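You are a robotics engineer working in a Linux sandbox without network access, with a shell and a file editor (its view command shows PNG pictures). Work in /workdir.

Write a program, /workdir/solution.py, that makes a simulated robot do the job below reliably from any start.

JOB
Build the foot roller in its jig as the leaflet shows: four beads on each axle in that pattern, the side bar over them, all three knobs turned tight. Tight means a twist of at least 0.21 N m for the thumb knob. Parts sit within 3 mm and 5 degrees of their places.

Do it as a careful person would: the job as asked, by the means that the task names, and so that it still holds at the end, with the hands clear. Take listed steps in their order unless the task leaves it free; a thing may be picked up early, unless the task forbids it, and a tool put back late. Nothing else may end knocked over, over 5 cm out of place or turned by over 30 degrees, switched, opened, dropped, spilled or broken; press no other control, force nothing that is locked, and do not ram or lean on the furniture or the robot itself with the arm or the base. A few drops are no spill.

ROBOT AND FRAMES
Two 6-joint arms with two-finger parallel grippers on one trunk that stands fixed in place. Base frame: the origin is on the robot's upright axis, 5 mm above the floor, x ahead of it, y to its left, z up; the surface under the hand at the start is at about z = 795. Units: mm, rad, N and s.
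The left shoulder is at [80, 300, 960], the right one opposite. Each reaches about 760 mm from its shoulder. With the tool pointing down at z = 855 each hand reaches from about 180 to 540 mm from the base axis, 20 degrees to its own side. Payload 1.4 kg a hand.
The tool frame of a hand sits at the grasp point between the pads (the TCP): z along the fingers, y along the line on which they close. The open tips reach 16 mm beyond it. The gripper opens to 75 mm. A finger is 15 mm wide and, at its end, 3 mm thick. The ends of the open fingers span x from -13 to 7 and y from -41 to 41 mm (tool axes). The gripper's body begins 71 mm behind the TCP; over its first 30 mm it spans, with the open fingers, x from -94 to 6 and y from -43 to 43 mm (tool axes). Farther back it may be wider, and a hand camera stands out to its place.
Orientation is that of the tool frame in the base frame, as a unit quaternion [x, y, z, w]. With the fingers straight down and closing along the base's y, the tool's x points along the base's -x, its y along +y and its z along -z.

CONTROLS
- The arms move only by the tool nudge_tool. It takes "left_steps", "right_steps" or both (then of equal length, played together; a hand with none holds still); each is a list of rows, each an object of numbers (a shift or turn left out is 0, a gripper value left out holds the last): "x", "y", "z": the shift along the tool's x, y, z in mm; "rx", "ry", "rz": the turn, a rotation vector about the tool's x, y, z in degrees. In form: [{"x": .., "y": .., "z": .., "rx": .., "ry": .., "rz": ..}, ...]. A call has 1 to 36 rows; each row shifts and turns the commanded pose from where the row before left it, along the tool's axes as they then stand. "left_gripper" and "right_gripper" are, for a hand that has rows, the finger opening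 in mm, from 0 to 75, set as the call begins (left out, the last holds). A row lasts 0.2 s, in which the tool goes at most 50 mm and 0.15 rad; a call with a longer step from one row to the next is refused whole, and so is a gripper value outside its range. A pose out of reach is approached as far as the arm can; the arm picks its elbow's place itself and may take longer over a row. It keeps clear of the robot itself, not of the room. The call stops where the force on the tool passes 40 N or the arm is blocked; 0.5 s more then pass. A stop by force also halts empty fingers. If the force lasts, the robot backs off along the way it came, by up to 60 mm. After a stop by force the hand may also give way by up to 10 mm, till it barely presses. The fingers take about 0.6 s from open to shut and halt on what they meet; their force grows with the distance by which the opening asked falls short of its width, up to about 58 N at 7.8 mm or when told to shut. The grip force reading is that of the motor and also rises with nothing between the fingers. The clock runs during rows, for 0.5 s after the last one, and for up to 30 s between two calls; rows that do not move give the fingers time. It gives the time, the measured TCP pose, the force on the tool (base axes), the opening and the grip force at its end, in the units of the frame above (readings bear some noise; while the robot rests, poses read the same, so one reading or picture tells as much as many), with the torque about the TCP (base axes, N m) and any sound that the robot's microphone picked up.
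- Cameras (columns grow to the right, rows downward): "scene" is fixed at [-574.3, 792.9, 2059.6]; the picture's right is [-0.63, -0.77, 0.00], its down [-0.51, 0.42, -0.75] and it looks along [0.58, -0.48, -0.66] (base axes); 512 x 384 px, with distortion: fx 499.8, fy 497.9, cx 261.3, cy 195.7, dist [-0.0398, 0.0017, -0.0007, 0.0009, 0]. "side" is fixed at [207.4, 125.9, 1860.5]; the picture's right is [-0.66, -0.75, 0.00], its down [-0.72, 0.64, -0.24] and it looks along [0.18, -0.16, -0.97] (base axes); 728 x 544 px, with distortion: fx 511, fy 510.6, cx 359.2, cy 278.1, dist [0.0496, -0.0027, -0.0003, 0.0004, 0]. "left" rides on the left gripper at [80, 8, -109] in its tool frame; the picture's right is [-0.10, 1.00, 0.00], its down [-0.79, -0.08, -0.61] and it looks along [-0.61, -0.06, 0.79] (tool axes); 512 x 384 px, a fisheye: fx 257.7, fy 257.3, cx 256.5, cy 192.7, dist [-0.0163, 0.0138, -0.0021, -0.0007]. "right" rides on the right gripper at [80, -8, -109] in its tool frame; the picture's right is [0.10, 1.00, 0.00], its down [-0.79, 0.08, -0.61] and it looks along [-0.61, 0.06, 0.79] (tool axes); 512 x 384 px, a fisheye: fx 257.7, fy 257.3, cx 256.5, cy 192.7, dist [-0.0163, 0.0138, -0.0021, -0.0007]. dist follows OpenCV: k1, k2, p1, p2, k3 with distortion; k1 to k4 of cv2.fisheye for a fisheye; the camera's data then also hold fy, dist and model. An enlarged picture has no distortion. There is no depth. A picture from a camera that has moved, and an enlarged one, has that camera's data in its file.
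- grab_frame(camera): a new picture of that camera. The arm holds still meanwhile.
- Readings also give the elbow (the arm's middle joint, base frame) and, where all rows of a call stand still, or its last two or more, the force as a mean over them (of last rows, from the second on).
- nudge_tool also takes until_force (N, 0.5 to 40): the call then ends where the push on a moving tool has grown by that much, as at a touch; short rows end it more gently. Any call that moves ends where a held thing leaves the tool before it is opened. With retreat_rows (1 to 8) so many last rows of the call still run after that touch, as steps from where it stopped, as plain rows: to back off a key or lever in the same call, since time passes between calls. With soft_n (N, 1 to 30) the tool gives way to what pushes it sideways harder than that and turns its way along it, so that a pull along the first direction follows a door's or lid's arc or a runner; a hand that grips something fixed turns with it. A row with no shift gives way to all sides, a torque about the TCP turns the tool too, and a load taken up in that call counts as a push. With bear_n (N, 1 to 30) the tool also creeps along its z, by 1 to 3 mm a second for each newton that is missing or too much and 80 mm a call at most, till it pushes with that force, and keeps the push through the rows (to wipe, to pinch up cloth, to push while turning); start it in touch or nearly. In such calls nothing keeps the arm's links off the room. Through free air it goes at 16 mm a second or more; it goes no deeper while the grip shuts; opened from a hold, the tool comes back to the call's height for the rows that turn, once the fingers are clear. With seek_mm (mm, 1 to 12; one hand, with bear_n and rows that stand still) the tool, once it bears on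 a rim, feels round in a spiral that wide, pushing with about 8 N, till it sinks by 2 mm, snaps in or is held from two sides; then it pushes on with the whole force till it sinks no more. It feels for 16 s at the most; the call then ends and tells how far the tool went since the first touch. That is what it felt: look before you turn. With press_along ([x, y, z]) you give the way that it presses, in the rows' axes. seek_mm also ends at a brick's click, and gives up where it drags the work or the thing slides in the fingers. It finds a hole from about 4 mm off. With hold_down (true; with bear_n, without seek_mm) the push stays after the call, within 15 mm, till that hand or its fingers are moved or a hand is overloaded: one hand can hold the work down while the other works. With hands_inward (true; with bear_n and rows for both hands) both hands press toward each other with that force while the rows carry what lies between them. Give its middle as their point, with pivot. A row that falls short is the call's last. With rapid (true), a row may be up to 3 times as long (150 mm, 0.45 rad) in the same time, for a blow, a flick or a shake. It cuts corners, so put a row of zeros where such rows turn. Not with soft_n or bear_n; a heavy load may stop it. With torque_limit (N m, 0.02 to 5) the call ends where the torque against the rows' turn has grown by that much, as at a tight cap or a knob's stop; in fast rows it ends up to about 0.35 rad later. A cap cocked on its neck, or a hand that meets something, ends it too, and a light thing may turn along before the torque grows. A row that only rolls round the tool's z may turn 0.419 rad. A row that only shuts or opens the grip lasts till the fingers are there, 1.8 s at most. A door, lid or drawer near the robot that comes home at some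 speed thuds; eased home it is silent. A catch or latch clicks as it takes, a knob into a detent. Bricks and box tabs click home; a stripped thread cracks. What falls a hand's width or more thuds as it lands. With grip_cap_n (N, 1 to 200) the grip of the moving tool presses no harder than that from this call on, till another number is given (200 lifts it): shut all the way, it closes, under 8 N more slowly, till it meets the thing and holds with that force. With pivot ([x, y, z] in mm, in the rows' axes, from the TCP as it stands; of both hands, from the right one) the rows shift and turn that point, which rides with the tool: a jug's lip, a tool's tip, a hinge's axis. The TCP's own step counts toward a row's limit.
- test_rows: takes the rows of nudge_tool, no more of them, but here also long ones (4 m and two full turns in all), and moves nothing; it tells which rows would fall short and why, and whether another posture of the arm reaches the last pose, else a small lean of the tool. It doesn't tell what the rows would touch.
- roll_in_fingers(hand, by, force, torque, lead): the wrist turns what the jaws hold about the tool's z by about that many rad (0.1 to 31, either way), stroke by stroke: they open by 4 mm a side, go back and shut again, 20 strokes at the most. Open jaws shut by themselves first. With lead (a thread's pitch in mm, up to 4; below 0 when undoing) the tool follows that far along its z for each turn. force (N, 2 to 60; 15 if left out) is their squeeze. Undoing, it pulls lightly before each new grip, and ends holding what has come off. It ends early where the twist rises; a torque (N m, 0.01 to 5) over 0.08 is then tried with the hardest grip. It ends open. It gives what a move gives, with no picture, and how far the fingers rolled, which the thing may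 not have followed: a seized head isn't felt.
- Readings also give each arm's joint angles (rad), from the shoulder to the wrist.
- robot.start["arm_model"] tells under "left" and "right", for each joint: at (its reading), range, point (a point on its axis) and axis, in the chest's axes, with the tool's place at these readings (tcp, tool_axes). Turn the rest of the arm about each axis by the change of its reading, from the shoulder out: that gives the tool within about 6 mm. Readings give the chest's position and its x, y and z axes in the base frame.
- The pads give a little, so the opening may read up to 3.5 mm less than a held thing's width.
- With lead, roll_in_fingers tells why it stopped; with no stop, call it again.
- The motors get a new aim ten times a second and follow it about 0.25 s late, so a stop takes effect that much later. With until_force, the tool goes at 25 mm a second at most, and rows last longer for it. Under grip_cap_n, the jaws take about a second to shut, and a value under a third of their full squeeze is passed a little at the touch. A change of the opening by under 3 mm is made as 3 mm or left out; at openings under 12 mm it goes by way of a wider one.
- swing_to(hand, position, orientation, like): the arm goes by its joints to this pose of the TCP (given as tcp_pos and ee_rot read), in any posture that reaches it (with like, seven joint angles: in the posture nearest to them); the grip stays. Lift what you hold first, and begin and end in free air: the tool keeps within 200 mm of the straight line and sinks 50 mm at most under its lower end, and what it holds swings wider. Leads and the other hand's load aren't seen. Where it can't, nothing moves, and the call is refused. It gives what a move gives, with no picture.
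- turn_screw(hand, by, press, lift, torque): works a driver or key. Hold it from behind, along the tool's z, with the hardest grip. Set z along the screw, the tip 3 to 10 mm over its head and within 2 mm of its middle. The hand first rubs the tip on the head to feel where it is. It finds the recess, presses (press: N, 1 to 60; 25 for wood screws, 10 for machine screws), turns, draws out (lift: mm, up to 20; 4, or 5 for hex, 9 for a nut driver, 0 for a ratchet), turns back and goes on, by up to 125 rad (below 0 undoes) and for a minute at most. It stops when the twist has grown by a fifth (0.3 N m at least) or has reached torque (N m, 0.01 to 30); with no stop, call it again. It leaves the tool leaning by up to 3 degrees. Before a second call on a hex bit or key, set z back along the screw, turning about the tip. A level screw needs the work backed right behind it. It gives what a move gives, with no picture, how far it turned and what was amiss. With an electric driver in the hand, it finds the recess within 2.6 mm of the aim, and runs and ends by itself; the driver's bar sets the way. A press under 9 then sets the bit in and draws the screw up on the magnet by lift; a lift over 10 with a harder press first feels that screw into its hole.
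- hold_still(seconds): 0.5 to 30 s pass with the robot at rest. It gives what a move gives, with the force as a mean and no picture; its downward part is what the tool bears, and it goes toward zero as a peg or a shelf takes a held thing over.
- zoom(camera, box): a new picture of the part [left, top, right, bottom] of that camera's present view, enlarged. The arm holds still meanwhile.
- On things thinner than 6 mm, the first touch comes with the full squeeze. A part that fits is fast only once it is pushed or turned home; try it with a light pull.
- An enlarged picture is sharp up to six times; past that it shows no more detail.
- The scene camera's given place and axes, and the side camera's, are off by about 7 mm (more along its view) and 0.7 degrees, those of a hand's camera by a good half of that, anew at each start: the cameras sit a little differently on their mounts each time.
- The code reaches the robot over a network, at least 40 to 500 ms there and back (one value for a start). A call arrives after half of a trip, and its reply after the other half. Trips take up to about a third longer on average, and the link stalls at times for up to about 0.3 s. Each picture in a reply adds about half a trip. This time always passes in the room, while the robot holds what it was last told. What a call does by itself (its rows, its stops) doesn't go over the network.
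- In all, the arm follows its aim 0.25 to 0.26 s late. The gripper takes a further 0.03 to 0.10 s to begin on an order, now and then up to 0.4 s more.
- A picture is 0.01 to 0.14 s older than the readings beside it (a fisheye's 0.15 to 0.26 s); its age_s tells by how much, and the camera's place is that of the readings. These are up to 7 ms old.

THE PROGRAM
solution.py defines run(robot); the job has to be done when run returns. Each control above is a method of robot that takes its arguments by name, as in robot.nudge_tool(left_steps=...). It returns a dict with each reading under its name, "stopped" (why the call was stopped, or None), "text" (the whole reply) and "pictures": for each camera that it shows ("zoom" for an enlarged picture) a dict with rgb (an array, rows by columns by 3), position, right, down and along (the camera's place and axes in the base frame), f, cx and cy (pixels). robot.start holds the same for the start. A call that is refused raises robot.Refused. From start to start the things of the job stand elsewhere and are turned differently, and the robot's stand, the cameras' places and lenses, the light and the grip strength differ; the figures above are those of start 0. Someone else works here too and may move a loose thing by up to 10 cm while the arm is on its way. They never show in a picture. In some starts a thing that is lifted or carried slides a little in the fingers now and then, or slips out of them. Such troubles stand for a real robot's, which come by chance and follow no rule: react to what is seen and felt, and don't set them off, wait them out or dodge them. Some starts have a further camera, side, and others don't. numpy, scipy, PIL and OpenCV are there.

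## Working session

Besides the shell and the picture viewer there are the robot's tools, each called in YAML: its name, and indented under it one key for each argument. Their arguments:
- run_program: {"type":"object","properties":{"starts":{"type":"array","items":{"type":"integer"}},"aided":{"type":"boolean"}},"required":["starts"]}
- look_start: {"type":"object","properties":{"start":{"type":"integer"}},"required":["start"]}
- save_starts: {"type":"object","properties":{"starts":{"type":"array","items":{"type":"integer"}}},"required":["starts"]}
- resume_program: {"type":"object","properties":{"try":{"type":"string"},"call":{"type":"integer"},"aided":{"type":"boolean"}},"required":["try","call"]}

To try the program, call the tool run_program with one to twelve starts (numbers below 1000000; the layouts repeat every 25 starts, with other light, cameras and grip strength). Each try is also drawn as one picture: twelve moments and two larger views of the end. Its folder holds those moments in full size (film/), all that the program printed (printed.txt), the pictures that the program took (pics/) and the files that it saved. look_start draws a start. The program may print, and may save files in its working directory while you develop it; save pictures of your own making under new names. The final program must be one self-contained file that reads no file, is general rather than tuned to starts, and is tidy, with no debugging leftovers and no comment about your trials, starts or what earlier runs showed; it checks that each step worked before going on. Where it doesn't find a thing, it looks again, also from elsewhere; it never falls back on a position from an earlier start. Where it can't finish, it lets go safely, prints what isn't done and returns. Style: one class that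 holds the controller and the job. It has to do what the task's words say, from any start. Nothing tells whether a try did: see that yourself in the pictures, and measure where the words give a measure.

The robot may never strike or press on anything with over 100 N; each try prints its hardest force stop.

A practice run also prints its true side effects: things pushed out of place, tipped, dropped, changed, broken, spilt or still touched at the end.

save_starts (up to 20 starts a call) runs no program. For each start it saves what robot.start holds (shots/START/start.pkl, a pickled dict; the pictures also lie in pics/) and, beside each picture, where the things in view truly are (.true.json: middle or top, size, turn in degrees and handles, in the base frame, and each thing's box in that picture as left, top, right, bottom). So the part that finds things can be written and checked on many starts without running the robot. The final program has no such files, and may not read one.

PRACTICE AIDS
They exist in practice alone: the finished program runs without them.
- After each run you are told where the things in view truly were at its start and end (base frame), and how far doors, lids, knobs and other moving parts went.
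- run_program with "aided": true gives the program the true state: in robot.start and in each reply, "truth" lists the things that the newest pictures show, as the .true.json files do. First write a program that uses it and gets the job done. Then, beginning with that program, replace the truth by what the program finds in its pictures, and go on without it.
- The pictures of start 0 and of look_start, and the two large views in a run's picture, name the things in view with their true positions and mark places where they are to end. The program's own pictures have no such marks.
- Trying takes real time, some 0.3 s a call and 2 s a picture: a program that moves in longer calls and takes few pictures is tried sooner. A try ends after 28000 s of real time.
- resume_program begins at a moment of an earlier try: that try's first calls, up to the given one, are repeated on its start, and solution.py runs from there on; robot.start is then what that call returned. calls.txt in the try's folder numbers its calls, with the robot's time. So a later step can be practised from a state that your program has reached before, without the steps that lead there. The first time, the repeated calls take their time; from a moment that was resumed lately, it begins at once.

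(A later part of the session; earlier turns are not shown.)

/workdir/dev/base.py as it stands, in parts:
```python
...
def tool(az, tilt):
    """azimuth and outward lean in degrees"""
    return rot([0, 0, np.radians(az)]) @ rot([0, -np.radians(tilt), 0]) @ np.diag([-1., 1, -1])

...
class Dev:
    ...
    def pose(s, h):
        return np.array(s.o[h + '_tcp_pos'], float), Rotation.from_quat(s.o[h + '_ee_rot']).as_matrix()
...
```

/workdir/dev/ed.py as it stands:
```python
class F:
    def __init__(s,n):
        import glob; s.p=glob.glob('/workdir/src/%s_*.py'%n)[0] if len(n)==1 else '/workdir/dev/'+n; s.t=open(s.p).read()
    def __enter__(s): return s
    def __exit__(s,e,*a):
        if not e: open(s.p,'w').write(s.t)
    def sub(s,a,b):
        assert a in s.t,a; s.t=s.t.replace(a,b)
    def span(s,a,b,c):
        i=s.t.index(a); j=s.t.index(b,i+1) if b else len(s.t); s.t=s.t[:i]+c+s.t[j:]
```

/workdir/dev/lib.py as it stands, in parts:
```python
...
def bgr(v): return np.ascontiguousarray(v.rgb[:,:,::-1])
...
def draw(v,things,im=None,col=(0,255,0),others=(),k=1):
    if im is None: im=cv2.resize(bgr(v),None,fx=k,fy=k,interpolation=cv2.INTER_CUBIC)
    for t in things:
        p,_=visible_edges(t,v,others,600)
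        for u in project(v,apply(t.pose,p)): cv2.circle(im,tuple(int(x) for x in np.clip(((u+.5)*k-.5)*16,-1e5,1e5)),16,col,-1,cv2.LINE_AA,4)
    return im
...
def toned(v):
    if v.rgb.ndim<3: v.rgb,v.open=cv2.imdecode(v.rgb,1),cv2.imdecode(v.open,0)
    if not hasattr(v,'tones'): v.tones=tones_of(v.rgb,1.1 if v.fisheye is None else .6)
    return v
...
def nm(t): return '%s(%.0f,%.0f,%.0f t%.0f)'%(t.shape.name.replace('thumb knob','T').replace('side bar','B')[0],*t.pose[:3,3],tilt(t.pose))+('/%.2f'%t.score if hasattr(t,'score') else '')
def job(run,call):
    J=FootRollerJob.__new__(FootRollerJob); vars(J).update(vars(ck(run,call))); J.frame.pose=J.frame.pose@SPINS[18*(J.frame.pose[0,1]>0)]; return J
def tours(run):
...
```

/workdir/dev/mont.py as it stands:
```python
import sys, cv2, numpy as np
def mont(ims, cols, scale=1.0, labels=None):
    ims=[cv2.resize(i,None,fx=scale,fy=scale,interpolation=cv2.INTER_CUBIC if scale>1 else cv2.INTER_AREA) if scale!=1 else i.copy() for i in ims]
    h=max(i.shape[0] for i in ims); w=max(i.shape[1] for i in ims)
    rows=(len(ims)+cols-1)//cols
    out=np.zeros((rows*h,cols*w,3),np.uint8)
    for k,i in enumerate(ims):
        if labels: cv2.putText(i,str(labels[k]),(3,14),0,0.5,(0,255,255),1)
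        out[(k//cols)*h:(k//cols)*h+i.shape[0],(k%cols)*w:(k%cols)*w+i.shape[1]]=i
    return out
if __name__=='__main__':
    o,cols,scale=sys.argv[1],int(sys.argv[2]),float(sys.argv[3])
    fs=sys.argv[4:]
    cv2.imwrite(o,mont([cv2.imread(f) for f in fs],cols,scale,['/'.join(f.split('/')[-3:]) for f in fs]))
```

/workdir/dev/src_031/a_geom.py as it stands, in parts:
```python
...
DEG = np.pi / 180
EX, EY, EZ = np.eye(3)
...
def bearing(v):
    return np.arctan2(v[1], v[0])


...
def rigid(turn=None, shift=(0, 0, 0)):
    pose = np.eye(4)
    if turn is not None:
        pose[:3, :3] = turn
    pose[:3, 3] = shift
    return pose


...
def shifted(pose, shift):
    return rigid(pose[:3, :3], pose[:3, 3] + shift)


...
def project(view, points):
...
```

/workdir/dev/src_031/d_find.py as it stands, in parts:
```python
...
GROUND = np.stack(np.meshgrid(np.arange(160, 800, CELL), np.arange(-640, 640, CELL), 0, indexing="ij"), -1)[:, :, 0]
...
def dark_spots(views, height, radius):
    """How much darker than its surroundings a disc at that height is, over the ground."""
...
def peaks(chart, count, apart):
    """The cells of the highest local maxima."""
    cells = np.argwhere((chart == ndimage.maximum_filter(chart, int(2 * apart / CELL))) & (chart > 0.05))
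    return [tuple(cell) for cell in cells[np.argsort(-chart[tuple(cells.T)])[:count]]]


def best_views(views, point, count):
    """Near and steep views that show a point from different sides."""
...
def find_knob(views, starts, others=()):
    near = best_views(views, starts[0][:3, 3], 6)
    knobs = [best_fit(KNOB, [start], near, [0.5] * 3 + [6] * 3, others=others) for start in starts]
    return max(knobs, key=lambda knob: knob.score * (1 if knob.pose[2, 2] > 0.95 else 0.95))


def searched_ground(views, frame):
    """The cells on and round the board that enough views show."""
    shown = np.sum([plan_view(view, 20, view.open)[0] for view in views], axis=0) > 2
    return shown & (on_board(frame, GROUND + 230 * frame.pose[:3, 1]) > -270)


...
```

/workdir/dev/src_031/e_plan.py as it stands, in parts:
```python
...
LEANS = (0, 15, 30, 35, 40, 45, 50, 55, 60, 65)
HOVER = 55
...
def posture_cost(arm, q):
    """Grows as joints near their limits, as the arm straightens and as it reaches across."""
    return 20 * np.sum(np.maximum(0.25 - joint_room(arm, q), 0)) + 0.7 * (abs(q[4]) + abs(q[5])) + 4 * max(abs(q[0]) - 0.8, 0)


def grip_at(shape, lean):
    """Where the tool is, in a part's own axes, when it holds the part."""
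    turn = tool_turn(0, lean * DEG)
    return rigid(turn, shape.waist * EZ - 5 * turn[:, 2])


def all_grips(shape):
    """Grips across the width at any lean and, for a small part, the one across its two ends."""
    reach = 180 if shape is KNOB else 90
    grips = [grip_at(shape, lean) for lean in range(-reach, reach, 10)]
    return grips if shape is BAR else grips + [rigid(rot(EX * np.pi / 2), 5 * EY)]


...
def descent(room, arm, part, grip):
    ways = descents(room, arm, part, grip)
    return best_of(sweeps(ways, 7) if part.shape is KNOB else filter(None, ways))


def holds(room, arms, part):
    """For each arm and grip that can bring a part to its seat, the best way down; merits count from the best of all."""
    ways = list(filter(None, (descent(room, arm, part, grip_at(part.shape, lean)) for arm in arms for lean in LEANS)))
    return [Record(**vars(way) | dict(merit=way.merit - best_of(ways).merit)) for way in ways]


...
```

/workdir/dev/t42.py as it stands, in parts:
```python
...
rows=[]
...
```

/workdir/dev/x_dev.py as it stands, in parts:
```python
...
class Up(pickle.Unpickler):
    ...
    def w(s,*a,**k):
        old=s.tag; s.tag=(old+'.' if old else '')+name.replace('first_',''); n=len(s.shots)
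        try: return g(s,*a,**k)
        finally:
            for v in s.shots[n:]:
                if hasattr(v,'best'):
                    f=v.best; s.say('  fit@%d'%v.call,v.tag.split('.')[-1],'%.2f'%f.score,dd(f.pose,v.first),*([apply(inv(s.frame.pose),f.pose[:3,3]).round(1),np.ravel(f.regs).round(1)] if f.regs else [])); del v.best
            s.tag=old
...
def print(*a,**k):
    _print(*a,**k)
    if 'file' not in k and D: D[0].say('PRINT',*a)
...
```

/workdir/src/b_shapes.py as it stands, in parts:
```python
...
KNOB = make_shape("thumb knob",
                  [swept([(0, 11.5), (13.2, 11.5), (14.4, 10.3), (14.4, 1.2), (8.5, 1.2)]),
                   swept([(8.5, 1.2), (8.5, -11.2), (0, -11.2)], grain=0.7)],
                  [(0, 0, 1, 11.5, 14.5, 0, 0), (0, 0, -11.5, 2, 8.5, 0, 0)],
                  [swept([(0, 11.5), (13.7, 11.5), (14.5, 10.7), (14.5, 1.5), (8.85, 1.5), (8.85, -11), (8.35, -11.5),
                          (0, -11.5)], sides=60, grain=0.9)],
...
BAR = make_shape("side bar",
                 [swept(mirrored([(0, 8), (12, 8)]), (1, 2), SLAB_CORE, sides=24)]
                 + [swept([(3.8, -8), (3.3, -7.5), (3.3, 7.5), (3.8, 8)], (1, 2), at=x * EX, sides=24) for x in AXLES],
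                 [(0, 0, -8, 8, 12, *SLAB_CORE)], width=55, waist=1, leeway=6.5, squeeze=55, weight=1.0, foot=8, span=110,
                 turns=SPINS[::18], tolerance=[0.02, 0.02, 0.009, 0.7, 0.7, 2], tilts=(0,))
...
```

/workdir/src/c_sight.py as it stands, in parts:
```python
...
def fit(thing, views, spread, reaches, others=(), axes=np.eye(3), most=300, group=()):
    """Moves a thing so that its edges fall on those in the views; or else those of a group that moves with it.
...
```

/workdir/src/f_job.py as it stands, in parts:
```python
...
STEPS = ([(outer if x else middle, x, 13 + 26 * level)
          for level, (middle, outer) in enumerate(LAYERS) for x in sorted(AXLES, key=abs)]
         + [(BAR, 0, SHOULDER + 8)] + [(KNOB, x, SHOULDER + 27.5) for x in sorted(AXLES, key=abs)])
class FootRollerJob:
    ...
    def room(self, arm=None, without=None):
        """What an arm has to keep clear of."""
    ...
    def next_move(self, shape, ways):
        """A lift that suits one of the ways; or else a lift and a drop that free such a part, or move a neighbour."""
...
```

View /workdir/v/a.png

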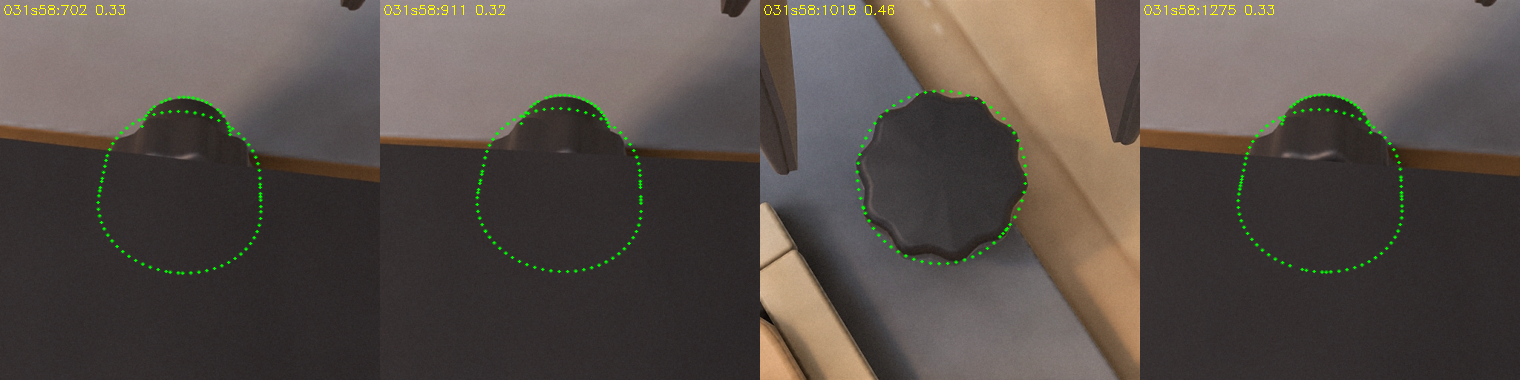

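```bash
cd /workdir; cat src/d_find.py
```

```text
# ---------------------------------------------------------------- finding things

CELL = 2.0
GROUND = np.stack(np.meshgrid(np.arange(160, 800, CELL), np.arange(-640, 640, CELL), 0, indexing="ij"), -1)[:, :, 0]


def plan_view(view, height, image):
    """An image of a view spread out over the ground at a height, and how far each cell of it can be trusted."""
    coarse = cv2.resize(GROUND + np.multiply.outer(height, EZ), None, fx=0.25, fy=0.25)
    sight = view.pose[:3, 3] - coarse
    trust = np.maximum(unit(sight)[..., 2] - 0.4, 1e-4) ** 1.5 * 400 / norm(sight)
    fine = cv2.resize(np.dstack([project(view, coarse), trust]).astype(np.float32), None, fx=4, fy=4)
    return sample(image, fine[..., :2]), fine[..., 2] * sample(view.open, fine[..., :2])


def plan(views, height):
    """The tones of a level plane, blended from all views; NaN where none shows it."""
    tones, trust = map(np.array, zip(*(plan_view(view, height, view.tones) for view in views)))
    return np.einsum("nijk,nij->ijk", tones, trust) / np.where(trust.any(axis=0), trust.sum(axis=0), np.nan)[..., None]


def dark_spots(views, height, radius):
    """How much darker than its surroundings a disc at that height is, over the ground."""
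    total, weight = 0, 0.1
    disc = cv2.getStructuringElement(cv2.MORPH_ELLIPSE, (int(3 * radius / CELL) | 1,) * 2)
    for view in views:
        tones, trust = plan_view(view, height, view.tones)
        trust = cv2.erode(trust, np.ones((int(radius) | 1,) * 2))
        light = cv2.GaussianBlur(tones[..., 0], (0, 0), 0.3 * radius / CELL)
        total += trust * np.sqrt(np.clip(cv2.morphologyEx(light, cv2.MORPH_BLACKHAT, disc), 0, 0.5))
        weight += trust
    return cv2.GaussianBlur(total / weight, (0, 0), 0.3 * radius / CELL)


def peaks(chart, count, apart):
    """The cells of the highest local maxima."""
    cells = np.argwhere((chart == ndimage.maximum_filter(chart, int(2 * apart / CELL))) & (chart > 0.05))
    return [tuple(cell) for cell in cells[np.argsort(-chart[tuple(cells.T)])[:count]]]


def best_views(views, point, count):
    """Near and steep views that show a point from different sides."""
    showing = [view for view in views if sample(view.open, project(view, point + 8 * np.eye(3))).all()]
    sights = np.reshape([view.pose[:3, 3] - point for view in showing], (-1, 3))
    costs, chosen = norm(sights) ** 2 / np.maximum(sights[:, 2], 20), []
    for _ in showing[:count]:
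        best = costs.argmin()
        chosen.append(showing[best])
        costs *= 1 + np.exp(-(norm(unit(sights) - unit(sights[best])) / 0.4) ** 2)
        costs[best] = np.inf
    return chosen


def leanings(angles, count):
    """Turns that tip the vertical by each angle toward so many sides."""
    sides = [rot(EZ * 2 * np.pi * i / count)[:, 0] for i in range(count)]
    return [rot(side * angle * DEG) for angle in angles for side in (sides if angle % 180 else sides[:1])]


def tones_within(thing, views):
    ring = apply(thing.pose, [0.27 * thing.shape.width * turn[:, 2] + 4 * EZ for turn in leanings([90], 12)])
    tones = [np.median(sample(view.tones, project(view, ring)), axis=0) for view in views]
    return np.median(tones or [np.zeros(3)], axis=0)


def bead_kind(thing, views):
    _, redness, yellowness = tones_within(thing, views)
    return KNOBBLY if redness - yellowness > 0.8 else SMOOTH if redness > yellowness else GROOVED


def distinct(things):
    """The best of things that share a place."""
    kept = []
    for thing in sorted(things, key=lambda t: -t.score):
        if all(thing_distance(other, thing.pose[:3, 3]) > 6 for other in kept):
            kept.append(thing)
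    return kept


def lying_at(shape, foot, tilts, count):
    """Poses in which a small part, tipped by each of the angles, rests on a point."""
    return [rigid(turn, foot - np.min(shape.skin @ turn[2]) * EZ) for turn in leanings(tilts, count)]


def find_bead(views, starts, others=()):
    near = best_views(views, starts[0][:3, 3], 6)
    bead = best_fit(GROOVED, starts, near[:4], [0.3] * 3 + [5] * 3, others=others)
    return best_fit(bead_kind(bead, near), [bead.pose], near, [0.3] * 3 + [4] * 3, (3, 2, 1.5, 1), others=others)


def find_knob(views, starts, others=()):
    near = best_views(views, starts[0][:3, 3], 6)
    knobs = [best_fit(KNOB, [start], near, [0.5] * 3 + [6] * 3, others=others) for start in starts]
    return max(knobs, key=lambda knob: knob.score * (1 if knob.pose[2, 2] > 0.95 else 0.95))


def searched_ground(views, frame):
    """The cells on and round the board that enough views show."""
    shown = np.sum([plan_view(view, 20, view.open)[0] for view in views], axis=0) > 2
    return shown & (on_board(frame, GROUND + 230 * frame.pose[:3, 1]) > -270)


def floor_at(frame, points):
    return BOARD * (on_board(frame, points) > -6)


def find_small_parts(views, frame):
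    """Beads by their dark bores and knobs by their dark heads."""
    searched, heights, finds = searched_ground(views, frame), np.array([25, 30, 35]), []
    bores = np.array([dark_spots(views, height, 6.6) for height in heights])
    for cell in peaks(bores.max(axis=0) * searched, 30, 12):
        bore = GROUND[cell] + heights[bores[(..., *cell)].argmax()] * EZ
        finds.append(find_bead(views, [rigid(turn, bore - 12 * turn[:, 2]) for turn in leanings([0, 23], 6)]))
    for cell in peaks(np.maximum(dark_spots(views, 12, 14), dark_spots(views, 23, 14)) * searched, 14, 12):
        foot = GROUND[cell] + floor_at(frame, GROUND[cell]) * EZ
        finds.append(find_knob(views, lying_at(KNOB, foot, [0, 65, 100, 180], 6)))
    return finds


def find_strays(views, frame, known, shape):
    """Beads or knobs in any attitude, wherever the known things leave room or on top of them."""
    finder, tilts = (find_knob, [0, 30, 65, 100, 140, 180]) if shape is KNOB else (find_bead, [0, 35, 75, 105])
    searched, finds = searched_ground(views, frame), []
    for i, j in product(range(0, GROUND.shape[0], 32), range(0, GROUND.shape[1], 32)):
        tile = np.s_[i:i + 32:2, j:j + 32:2]
        feet = GROUND[tile][searched[tile]]
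        feet[:, 2] = floor_at(frame, feet)
        for lift in (8, 8, 8, np.inf):
            feet[np.min([thing_distance(thing, feet + 12 * EZ) for thing in known], axis=0) < 7, 2] += lift
        feet = feet[feet[:, 2] < np.inf]
        if len(feet) > 10:
            middle = feet.mean(axis=0)
            starts = comb(shape, lying_at(shape, middle, tilts, 7), feet - middle, best_views(views, middle + 20 * EZ, 5))
            if starts:
                finds.append(finder(views, starts, known))
    return finds


def rod_chart(views):
    """How much each cell of the ground looks like the foot of an upright axle."""
    total, weight = 0, 2
    for view in views:
        pixels = np.mgrid[:view.rgb.shape[1], :view.rgb.shape[0]].T
        up = unit(project(view, apply(view.pose, sight_lines(view, pixels)) + 0.01 * EZ) - pixels)
        along, across = (norm(sample(view.tones, pixels + way) - sample(view.tones, pixels - way)) ** 2
                         for way in (up, up[..., ::-1] * [1, -1]))
        upright = np.float32(np.maximum(across - 3 * along, 0) / (across + 0.004))
        edges, trust = zip(*(plan_view(view, height, upright) for height in range(40, 125, 12)))
        sight = (GROUND - view.pose[:3, 3]) * [1, 1, 0]
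        trust = (np.min(trust, axis=0) > 0) * (abs(norm(sight) - 280) < 200)
        aside = 6 * unit(np.cross(EZ, sight))
        sides = [sample(np.mean(edges, axis=0), (GROUND - GROUND[0, 0] + way)[..., 1::-1] / CELL) for way in (aside, -aside)]
        total += trust * np.minimum(*sides)
        weight += trust
    return total / weight


def slab_places(views, marks, count):
    """Likely poses of a wooden slab, by its outline against the mat and by three marks in a row on it."""
    warmth = np.nan_to_num(plan(views, BOARD + 19)[..., 1:].sum(axis=2), nan=0.3)
    marks = cv2.dilate(marks, np.ones((3, 3)))
    patch = GROUND[:109, :109] - GROUND[54, 54]
    turns = [rot(EZ * yaw * DEG) for yaw in range(0, 180, 3)]
    charts = []
    for turn in turns:
        depth = thing_distance(Record(shape=BAR, pose=rigid(turn)), patch)
        inside, outside = depth < 0, (depth > 0) & (depth < 12)
        row = [np.roll(marks, np.round(x * turn[:2, 0] / CELL).astype(int), (0, 1)) for x in AXLES]
        charts.append(0.3 * cv2.filter2D(warmth, -1, inside / inside.sum() - outside / outside.sum())
                      + (np.min(row, axis=0) + np.mean(row, axis=0)) / 2 - cv2.filter2D(marks, -1, inside / inside.sum()))
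    best = np.argmax(charts, axis=0)
    return [rigid(turns[best[cell]], GROUND[cell]) for cell in peaks(np.max(charts, axis=0), count, 20)]


def find_frame(views):
    places = [place @ SPINS[18 * (place[0, 1] > 0)] for place in slab_places(views, rod_chart(views), 8)]
    frames = [best_fit(FRAME, [shifted(place, (BOARD + 16) * EZ)], best_views(views, place[:3, 3] + 80 * EZ, 8),
                       [0.01, 0.01, 0.1, 8, 8, 2]) for place in places]
    return max(frames, key=lambda frame: frame.score, default=None)


def find_bars(views):
    holes = np.maximum(dark_spots(views, BOARD + 16, 3.5), dark_spots(views, BOARD + 24, 3.5))
    starts = [rigid(shift=(x, 0, BOARD + z)) for x in (-7, 0, 7) for z in (8, 17)]
    return [best_fit(BAR, [place @ start for start in starts], best_views(views, place[:3, 3], 6),
                     [0.1] * 3 + [6] * 3, most=150) for place in slab_places(views, holes, 4)]


def levelled(thing):
    """The thing set exactly upright if it nearly is."""
    axis = thing.pose[:3, 2]
    if axis[2] > np.cos(7 * DEG):
        thing.pose = stepped(thing.pose, np.r_[np.cross(axis, EZ), 0, 0, 0])
    return thing


def plausible(thing, views, frame):
    """Whether a find rests on something, apart from the frame, and has a part's colour."""
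    lowest = apply(thing.pose, thing.shape.skin)[:, 2].min()
    near = best_views(views, thing.pose[:3, 3], 6)
    return (-7 < lowest < 38 and thing_distance(frame, thing.pose[:3, 3]) > 5
            and len(near) > 1 and tones_within(thing, near)[1] > -0.1)


def find_clutter(spots, frame, things):
    """Points on and under whatever else stands on the table."""
    spots = spots[(spots[:, 2] > 18) & (spots[:, 2] < 125) & (on_board(frame, spots) < 0) & (spots[:, 0] > 250)]
    spots = spots[np.min([thing_distance(thing, spots) for thing in things + [frame]], axis=0) > 10]
    spots = spots[np.sum(norm(spots[:, None] - spots) < 25, axis=1) >= 3]
    return np.vstack([spots * [1, 1, part] for part in (1, 0.75, 0.5, 0.25)])
```

```bash
cd /workdir/dev; export OMP_NUM_THREADS=1; sed -n '/^def make_arm/,/^def aim_for/p' ../src/a_geom.py | head -120; cat > t77.py <<'E'
from lib import *
ims=[]
for run in ('031_start58','031_start52'):
    J=job(run,200); print([a.base for a in J.arms],J.arms[0].level[:3,3])
    T=tours(run)[1]; B=best_views([toned(v) for v in T],np.array([223,-174,16.]),6); print([v.pose[:3,3].round() for v in B])
    for v in B[:3]:
        im=bgr(v).copy()
        for z,c in ((60,(0,255,0)),(0,(0,0,255))):
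          for u in project(v,np.array([(180,y,z) for y in range(-500,500,10)],float)): cv2.circle(im,tuple(np.clip(u,-999,999).astype(int)),1,c,-1)
        ims.append(im[::-1,::-1])
cv2.imwrite('/workdir/v/a.png',np.vstack([np.hstack(ims[:3]),np.hstack(ims[3:])]))
E
python3 t77.py
```

```text
def make_arm(start, name):
    """Link lengths, joint ranges and the camera's seat, out of the robot's own description."""
    model = start["arm_model"][name]
    points, ranges = np.array(model["point"]), np.array(model["range"])
    forearm, yaw_axis = points[4] - points[3], np.array(model["axis"][5])
    wrist = points[5] + yaw_axis * (yaw_axis @ (points[4] - points[5]))
    arm = Record(
        name=name, side=np.sign(points[0][1]),
        base=np.r_[points[0][:2], points[1][2]] + np.round(start["chest position"], -1),
        lengths=(norm((points[1] - points[0])[:2]), norm(points[3] - points[1]), norm(forearm),
                 norm(wrist - points[4])),
        bend=model["at"][1] + model["at"][3] - np.arctan2(norm(forearm[:2]), forearm[2]),
        tip=np.array(model["tool_axes"]) @ (model["tcp"] - wrist),
        limits=np.array([[-2.5, 2.5], ranges[1], ranges[3], ranges[4], ranges[5] - np.pi / 2, ranges[6]]),
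        faults=np.zeros((6, 6)), level=np.eye(4), slack=np.zeros(6), command=read_pose(start, name),
        gap=start[name + "_finger_gap"], load=None)
    arm.mount = inv(arm.command) @ camera_pose(start["pictures"][name])
    arm.joints = arm.aim = arm.home = solve_joints(arm, arm.command)
    arm.signs = np.sign(np.sum(np.delete(model["axis"], 2, axis=0) * chain(arm, arm.joints)[2], axis=1))
    return arm


def read_pose(reply, name):
    return rigid(Rotation.from_quat(reply[name + "_ee_rot"]).as_matrix(), reply[name + "_tcp_pos"])


def chain(arm, q):
    """The tool's pose, and a point and the direction of each joint's axis."""
    reach, upper, fore, link = arm.lengths
    yaw = rot(EZ * q[0])
    shoulder = arm.base + reach * yaw[:, 0]
    elbow = shoulder + upper * (yaw @ rot(EY * q[1]))[:, 2]
    knuckle = elbow + fore * (yaw @ rot(EY * (q[1] + q[2] - arm.bend)))[:, 2]
    pitch = yaw @ rot(EY * (q[1] + q[2] + q[3]))
    wrist = knuckle + link * pitch[:, 2]
    turn = pitch @ rot(EX * q[4]) @ rot(EZ * q[5])
    return (rigid(turn, wrist + turn @ arm.tip),
            np.array([arm.base, shoulder, elbow, knuckle, wrist, wrist]),
            np.array([EZ, yaw[:, 1], yaw[:, 1], yaw[:, 1], pitch[:, 0], turn[:, 2]]))


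def joint_effects(arm, q, point):
    """How each joint turns the tool and shifts a point that rides with it."""
    _, points, axes = chain(arm, q)
    return np.c_[axes, np.cross(axes, point - points)].T


def read_joints(arm, reply):
    """The joint angles that agree best with both the joint readings and the pose reading."""
    q = arm.signs * (np.delete(reply[arm.name + "_joint angles"], 2) - [0, 0, 0, 0, np.pi / 2, 0])
    pose, weight = chain(arm, q)[0], np.array([0.6] * 3 + [0.005] * 3)
    rows = weight[:, None] * joint_effects(arm, q, pose[:3, 3])
    miss = weight * difference(read_pose(reply, arm.name), pose)
    return q + np.linalg.solve(rows.T @ rows + np.eye(6), rows.T @ miss)


def solve_joints(arm, pose):
    """The joint angles for a tool pose; those of the straight arm if it is too far away."""
    reach, upper, fore, link = arm.lengths
    wrist = apply(pose, -arm.tip) - arm.base
    yaw = bearing(wrist)
    turn = rot(-EZ * yaw) @ pose[:3, :3]
    swing = -np.arcsin(np.clip(turn[1, 2], -1, 1))
    pitch = np.arctan2(turn[0, 2], turn[2, 2]) % (2 * np.pi)
    roll = bearing((rot(-EX * swing) @ rot(-EY * pitch) @ turn)[:, 0])
    out, up = norm(wrist[:2]) - reach - link * np.sin(pitch), wrist[2] - link * np.cos(pitch)
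    elbow = np.arccos(np.clip((out ** 2 + up ** 2 - upper ** 2 - fore ** 2) / (2 * upper * fore), -1, 0.999))
    shoulder = np.arctan2(out, up) - np.arctan2(fore * np.sin(elbow), upper + fore * np.cos(elbow))
    return np.array([yaw, shoulder, elbow + arm.bend, pitch - shoulder - elbow - arm.bend, swing, roll])


def joint_room(arm, q):
    """How far each joint is from the ends of its range, and the elbow from being too straight."""
    return np.r_[q - arm.limits[:, 0], arm.limits[:, 1] - q, (q[2] - arm.bend - 0.2) / 2]


def fault_terms(arm, q, slack):
    """What each joint's offset, gear ratio, sag and backlash are multiplied by in this posture."""
    pose, points, axes = chain(arm, q)
    centres = np.vstack([(points[1:4] + points[2:5]) / 2, points[4] + 70 * pose[:3, 2]])
    load = np.zeros(6)
    for j in range(1, 5):
        moment = LINK_WEIGHTS[j - 1:] @ (centres[j - 1:] - points[j]) / 1000
        load[j] = moment[0] * axes[j][1] - moment[1] * axes[j][0]
    return np.array([np.ones(6), q, load, -slack])


def friction(arm, q):
    """How far each joint trails its aim: the part that stays, and the part that opposes its motion."""
    load = abs(fault_terms(arm, q, arm.slack)[2])
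    return (([0, -2, -15, -2, 0, 0] + q * [0, 0, 8, 4, 1, 0]) / 1000,
            ([5, 6, 3, 7, 11, 9.6] + load * [0, 1.7, 2, 9, 5, 0]) / 1000)


def aim_for(arm, q, way, press=0.0):
[array([ 60., 300., 960.]), array([  60., -300.,  960.])] [   9.69   -0.39 -798.68]
[array([ 233., -170.,  284.]), array([ 242., -303.,  270.]), array([194., -61., 269.]), array([ 296., -217.,  264.]), array([215.,  73., 283.]), array([ 420., -364.,  269.])]
[array([ 60., 300., 960.]), array([  60., -300.,  960.])] [  10.49   -4.29 -811.65]
[array([ 287., -214.,  243.]), array([199., -55., 253.]), array([ 244., -296.,  254.]), array([ 238., -163.,  269.]), array([ 412., -360.,  247.]), array([216.,  71., 274.])]
```

View /workdir/v/a.png

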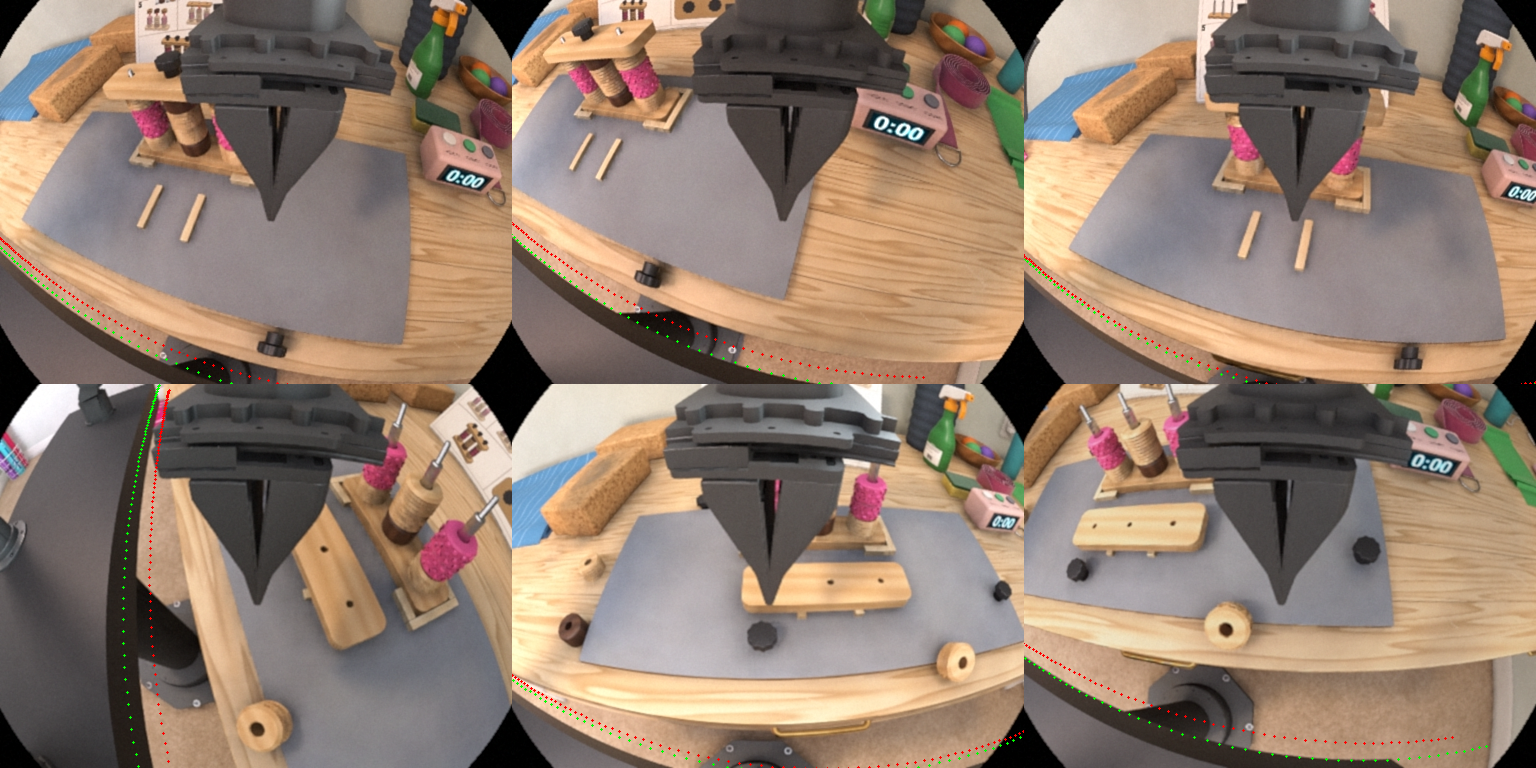

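```bash
cd /workdir/dev; export OMP_NUM_THREADS=1; cat > t78.py <<'E'
from lib import *
run='031_start58'; J=job(run,1272); T=tours(run); rows=[]; print(len(T),[t[0].call for t in T])
K=[t for t in J.things if t.shape is KNOB][0]
for i in (0,2,3,5):
    V=[toned(v) for v in T[i]]
    if i==0:
        for v in V: v.pose=J.arms[0].level@v.pose; v.hands=[]
    B=best_views(V,K.pose[:3,3],6); f=find_knob(V,[K.pose]); print(nm(f),[round(fit(f,[v],[.001]*3+[.01]*3,(1,)).score,2) for v in B],[round(fit(f,[v],[.001]*3+[3]*3,(4,3,2,1,1)).score,2) for v in B]); row=[]
    for v in B:
        u=(project(v,f.pose[:3,3])*4).astype(int)+200; im=np.pad(draw(v,[f],k=4),((200,200),(200,200),(0,0))); row.append(im[u[1]-110:u[1]+110,u[0]-120:u[0]+120][::-1,::-1])
    rows.append(np.hstack(row))
    ch=np.maximum(dark_spots(V, 12, 14), dark_spots(V, 23, 14)) * searched_ground(V,J.frame); print([(*GROUND[c][:2].astype(int).tolist(),round(float(ch[c]),2)) for c in peaks(ch,14,12)])
cv2.imwrite('/workdir/v/a.png',np.vstack(rows))
E
python3 t78.py | sed 's/np.float64//g'
```

```text
11 [4, 711, 821, 920, 1043, 1284, 1397, 1508, 1613, 1721, 1830]
T(223,-174,16 t92)/0.60 [(0.62), (0.57), (0.55), (0.62), (0.53), (0.44)] [(0.62), (0.58), (0.56), (0.63), (0.56), (0.53)]
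[(224, -176, 0.68), (408, -142, 0.66), (502, 76, 0.63), (424, -330, 0.62), (242, -256, 0.61), (418, 240, 0.58), (696, -382, 0.58), (294, 290, 0.55), (496, 546, 0.53), (266, 298, 0.53), (218, -242, 0.53), (674, 140, 0.53), (348, -348, 0.52), (378, 60, 0.51)]
T(222,-174,15 t92)/0.51 [(0.6), (0.34), (0.54), (0.49), (0.42), (0.43)] [(0.62), (0.55), (0.58), (0.6), (0.56), (0.54)]
[(224, -176, 0.68), (500, 76, 0.62), (694, -378, 0.58), (476, -452, 0.55), (674, 140, 0.53), (472, -400, 0.52), (496, 546, 0.51), (478, -370, 0.48), (694, 158, 0.44), (500, -502, 0.44), (562, 344, 0.42), (424, -122, 0.42), (706, 2, 0.4), (702, -180, 0.4)]
T(222,-174,16 t92)/0.55 [(0.57), (0.48), (0.46), (0.56), (0.46), (0.52)] [(0.57), (0.59), (0.51), (0.59), (0.52), (0.53)]
[(224, -178, 0.68), (500, 76, 0.62), (696, -380, 0.57), (674, 142, 0.53), (474, -450, 0.51), (490, 546, 0.5), (470, -370, 0.48), (560, 344, 0.48), (586, 342, 0.46), (514, 352, 0.46), (466, -400, 0.46), (620, 334, 0.46), (438, -122, 0.43), (702, -180, 0.42)]
T(223,-174,16 t92)/0.53 [(0.54), (0.41), (0.54), (0.57), (0.45), (0.49)] [(0.56), (0.56), (0.56), (0.6), (0.51), (0.51)]
[(224, -176, 0.68), (696, -382, 0.56), (674, 142, 0.53), (494, 546, 0.52), (476, -452, 0.51), (472, -370, 0.5), (438, -122, 0.46), (494, -502, 0.45), (670, 120, 0.45), (466, -400, 0.45), (726, -116, 0.43), (736, -32, 0.42), (716, -56, 0.42), (474, 450, 0.42)]
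```

View /workdir/v/a.png

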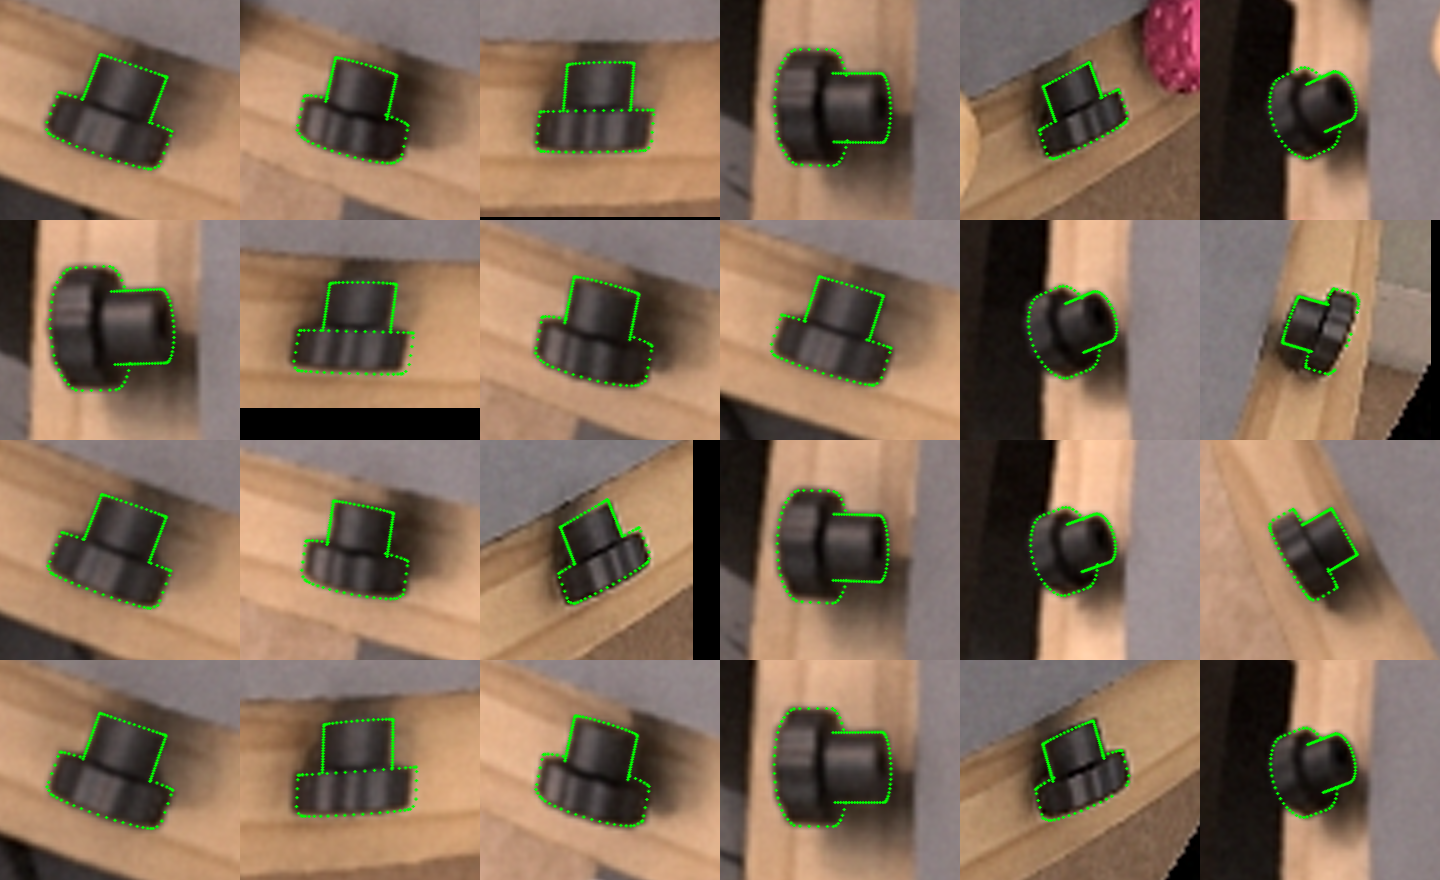

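```bash
cd /workdir/dev; export OMP_NUM_THREADS=1; python3 - <<'E'
from ed import F
with F('e') as f:
    f.sub('''def grasp_of(room''','''def behind_beam(arm, tool, thing):
    """Whether the beam under the robot's shoulders hides a thing from the hand's camera."""
    ray = np.linspace(thing.pose[:3, 3] - 15 * EX, (tool @ arm.mount)[:3, 3], 20)
    return np.any((ray[:, 0] < arm.base[0] + 110) & (ray[:, 2] < 65))


def grasp_of(room''')
    f.sub('''            options.append(Record(arm=arm, thing=thing, grip=grip, tool=tool, up=up, width=width, gap=gap,
                                  merit=spare - 0.7 * rise - 10 * abs(tool[2, 1]) - posture_cost(arm, q) - 7 * repeats))
''','''            doubt = 7 * repeats ** 2 + 120 * behind_beam(arm, shifted(tool, HOVER * up), thing)
            options.append(Record(arm=arm, thing=thing, grip=grip, tool=tool, up=up, width=width, gap=gap,
                                  merit=spare - 0.7 * rise - 10 * abs(tool[2, 1]) - posture_cost(arm, q) - doubt))
''')
E
cat > t79.py <<'E'
from lib import *
J=job('031_start58',697); J.things=[t for t in J.things if t.pose[0,3]<250]; K=J.things[0]; S,x,z=STEPS[14]; part=Record(shape=S,pose=J.frame.pose@rigid(shift=(x,0,z)))
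ways=holds(J.room(),J.arms,part); print([(w.arm.name[0],round(np.arccos(-w.grip[2,2])/DEG),round(w.merit)) for w in ways])
for a in J.arms: print(a.name,[(i*10-180,round(g.merit)) for i,gr in enumerate(all_grips(KNOB)) if (g:=grasp_of(J.room(without=K),a,K,gr))])
for k in range(4):
    m=J.next_move(KNOB,ways); print(m.lift.arm.name,nm(m.lift.thing),round(np.arccos(-m.lift.grip[2,2])/DEG),m.lift.tool[:3,2],round(m.merit),m.drop and nm(m.drop.thing))
    if not m.drop: break
    J.things=[m.drop.thing]
E
python3 t79.py
```

```text
[('l', 30, -6), ('l', 35, -5), ('l', 40, -4), ('l', 45, -4), ('l', 50, -5), ('l', 55, -8), ('l', 60, -10), ('r', 15, -1), ('r', 30, 0), ('r', 35, 0), ('r', 40, 0), ('r', 45, -1), ('r', 50, -3), ('r', 55, -3), ('r', 60, -4), ('r', 65, -5)]
left [(-120, -6), (-110, 5), (-100, 6), (-90, 7), (-80, 9), (-70, -111), (-60, -112), (-50, -122), (100, 4), (110, 3), (120, 1)]
right [(-120, 11), (-110, 11), (-100, 11), (-90, 11), (-80, 11), (-70, -109), (-60, -109), (-50, -120), (180, 8)]
right T(223,-174,16 t92)/0.60 80 [ 0.21 -0.03 -0.98] -6 T(400,-240,21 t70)
right T(400,-240,21 t70) 30 [ 0.    0.64 -0.77] 11 None
```

```bash
cd /workdir/dev; export OMP_NUM_THREADS=1; grep "frame" ../runs/031_start73/log.txt; sed -n '/STEP 12/,$p' ../runs/031_start73/log.txt | grep -v "height_of\|settle" | cut -c1-150 | head -30; cat t52.py
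```

```text
[70 112] frame [575.82 -34.83  23.46] 94 0.59 0
[489 909] CK STEP 12 side bar t=1958
[489 909] take left B(440,-131,17 t0) lean 55 head -2 merit 7.4
[498 934]   fit@498 see_load 0.54 [0.1 0.1 0.3 | 0.5 -0.2 0.2]
[498 934]   fit@494 take 0.79 [-0.0 -0.3 0.0 | -0.3 -0.8 0.7]
[498 934]  gap 54.5 load [-0.5 -0.2 -0.3 | 0.2 -0.7 4.8]
[498 934] PRINT Looking again, as the side bar lies too far askew in the fingers.
[499 936] set_down B(440,-131,17 t0)
[503 943]   sink 3.0 [-0.2, 1.3, 0.7]
[615 1150] parts T(402,19,20 t0)/0.71 B(438,-131,16 t0)/0.67 T(384,-27,20 t0)/0.60 T(472,149,19 t0)/0.58
[615 1150] take left B(438,-131,16 t0) lean 55 head -2 merit 7.0
[622 1192]   fit@622 see_load 0.59 [0.2 0.2 0.9 | -0.2 1.3 0.2]
[622 1192]   fit@618 take 0.79 [-0.0 -0.3 0.0 | 0.4 -1.0 1.6]
[622 1192]  gap 54.5 load [0.3 -1.1 178.9 | 7.2 1.5 4.9]
[622 1192] PRINT Looking again, as the side bar lies too far askew in the fingers.
[623 1194] set_down B(438,-131,16 t0)
[627 1201]   sink 2.6 [-2.0, 3.0, 1.2]
[737 1407] parts B(437,-131,16 t0)/0.73 T(401,19,20 t0)/0.68 T(472,149,20 t0)/0.62 T(383,-28,20 t0)/0.60
[737 1407] take left B(437,-131,16 t0) lean 55 head -4 merit 6.7
[746 1450]   fit@746 see_load 0.60 [-0.0 -1.1 0.4 | -0.4 -0.3 1.9]
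[746 1450]   fit@742 take 0.81 [-0.1 -0.3 0.3 | 0.2 -1.5 2.2]
[746 1450]  gap 54.5 load [-2.0 -0.3 179.5 | 6.9 1.0 3.6]
[746 1450] PRINT Looking again, as the side bar lies too far askew in the fingers.
[747 1453] set_down B(437,-131,16 t0)
[751 1460]   sink 0.5 [-3.0, 2.6, 1.6]
[863 1668] parts T(402,19,20 t0)/0.66 T(472,150,20 t0)/0.64 B(435,-132,17 t0)/0.64 T(384,-27,20 t0)/0.59
[863 1668] take left B(435,-132,17 t0) lean 55 head -4 merit 7.5
[870 1708]   fit@870 see_load 0.51 [-0.2 0.1 0.2 | 0.0 -0.5 0.3]
[870 1708]   fit@866 take 0.79 [0.1 -0.3 -0.2 | 0.6 -0.8 0.8]
[870 1708]  gap 54.5 load [0.0 -0.4 179.6 | 7.6 0.4 4.3]
[870 1708] PRINT Looking again, as the side bar lies too far askew in the fingers.
from lib import *
import time
runs={}
for d in sorted(glob.glob('/workdir/runs/02[3789]_*')):
    if glob.glob(d+'/ck_70.pkl'): runs[int(d.split('start')[1])%25]=os.path.basename(d)
for l in map(int,sys.argv[1:]):
    if l not in runs: print('no',l); continue
    J=job(runs[l],70); J.failed=[]; s=''; t0=time.time()
    for shape,x,z in STEPS:
        part=Record(shape=shape,pose=J.frame.pose@rigid(shift=(x,0,z))); ways=holds(J.room(),J.arms,part); s+=' '
        for it in range(5):
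            try: mv=J.next_move(shape,ways)
            except LookupError: s+='FAIL'; break
            g=mv.lift; s+='%s%s%.0f'%(nm(g.thing)[0],'!'*(g.gap-g.width<10),g.merit); J.things=[t for t in J.things if t is not g.thing]
            if not mv.drop:
                if g.merit-mv.merit>4: s+='w%.0f'%(mv.merit-g.merit)
                break
            q=mv.drop.thing; s+='>%s'%('t%.0f>'%tilt(q.pose) if tilt(q.pose)>1 else '')
            if .85<q.pose[2,2]<.99: q.pose=rigid(shift=(*q.pose[:2,3],BOARD+q.shape.foot))
            J.things.append(q)
        J.built.append(part)
    print(l,s,'%.0fs'%(time.time()-t0),flush=True)
```

```bash
cd /workdir/dev; export OMP_NUM_THREADS=1; grep -n "def posture_for" -A8 ../src/a_geom.py; cat > t80.py <<'E'
from lib import *
runs={}
for d in sorted(glob.glob('/workdir/runs/02[3789]_*')+glob.glob('/workdir/runs/031_*')):
    if glob.glob(d+'/ck_70.pkl'): runs[int(d.split('start')[1])%25]=os.path.basename(d)
for l in sorted(runs):
    J=job(runs[l],70); J.failed=[]; B=[t for t in J.things if t.shape is BAR][0]; J.things=[t for t in J.things if t.shape is KNOB]
    J.built=[Record(shape=S,pose=J.frame.pose@rigid(shift=(x,0,z))) for S,x,z in STEPS[:13]]; part=J.built.pop()
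    def row(a,dx): return [w.merit if (w:=descent(J.room(),a,part,shifted(grip_at(BAR,lean),[dx,0,4]))) else -99 for lean in LEANS]
    best=max(max(row(a,0)) for a in J.arms); print(l,J.frame.pose[:2,3].round(),round(bearing(J.frame.pose[:3,0])/DEG),'best %.0f'%best,end='; ')
    if best<-10:
        print()
        for a in J.arms:
            for dx in (0,-10,-20,-30): print('   ',a.name,dx,np.round(row(a,dx)).astype(int),[round(g.merit) if (g:=grasp_of(J.room(),a,B,shifted(grip_at(BAR,lean),[dx,0,0]))) else -99 for lean in LEANS])
E
python3 t80.py
```

```text
241:def posture_for(arm, pose, margin=0.03):
242-    """Roughly the same, or None if the joints would not be that far inside their ranges."""
243-    if joint_room(arm, motor_joints(arm, pose, rounds=0) - arm.faults[0]).min() < margin:
244-        return None
245-    q = motor_joints(arm, pose, rounds=2)
246-    return q if joint_room(arm, q).min() > margin else None
247-
248-
249-def camera_seat(arm):
0 [460. -35.] 91 best -3; 1 [466. -21.] 91 best -3; 2 [466. -87.] 96 best -2; 3 [473. -58.] 90 best -3; 4 [500. -54.] 83 best -3; 5 [549. -47.] 90 best -9; 6 [ 468. -112.] 88 best -4; 7 [ 521. -120.] 87 best -5; 8 [434. -13.] 91 best -3; 9 [490. -60.] 84 best -3; 10 [515.  11.] 90 best -6; 11 [517. -16.] 91 best -6; 12 [552.   6.] 86 best -7; 13 [450. -34.] 92 best -3; 14 [437. -52.] 92 best -3; 15 [443. -72.] 89 best -3; 16 [ 521. -155.] 85 best -6; 17 [484. -83.] 88 best -4; 18 [443. -87.] 89 best -3; 19 [ 457. -165.] 84 best -4; 20 [ 499. -114.] 89 best -4; 21 [495. -32.] 85 best -3; 22 [455.  67.] 94 best -3; 23 [576. -35.] 94 best -12; 
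    left 0 [-99 -99 -99 -99 -99 -99 -99 -25 -20 -12] [-99, -99, -99, -99, 6, 7, 7, 7, -99, -99]
    left -10 [-99 -99 -99 -99 -99 -99 -99 -25 -17 -10] [-99, -99, -99, 5, 7, 7, 7, 7, -99, -99]
    left -20 [-99 -99 -99 -99 -99 -99 -99 -22 -17  -9] [-99, -99, -99, 6, 7, 7, 7, 7, -99, -99]
    left -30 [-99 -99 -99 -99 -99 -99 -99 -22 -14  -9] [-99, -99, 4, 6, 7, 7, 7, 7, -99, -99]
    right 0 [-99 -99 -99 -99 -99 -99 -99 -99 -99 -99] [10, 9, 8, 8, 8, 8, 9, 9, -99, -99]
    right -10 [-99 -99 -99 -99 -99 -99 -99 -99 -99 -99] [10, 9, 8, 8, 8, 8, 9, 9, -99, -99]
    right -20 [-99 -99 -99 -99 -99 -99 -99 -99 -99 -99] [10, 9, 8, 8, 8, 8, 8, 9, -99, -99]
    right -30 [-99 -99 -99 -99 -99 -99 -99 -99 -99 -99] [10, 9, 8, 8, 8, 8, 8, 9, -99, -99]
24 [437. -73.] 91 best -3; 
```

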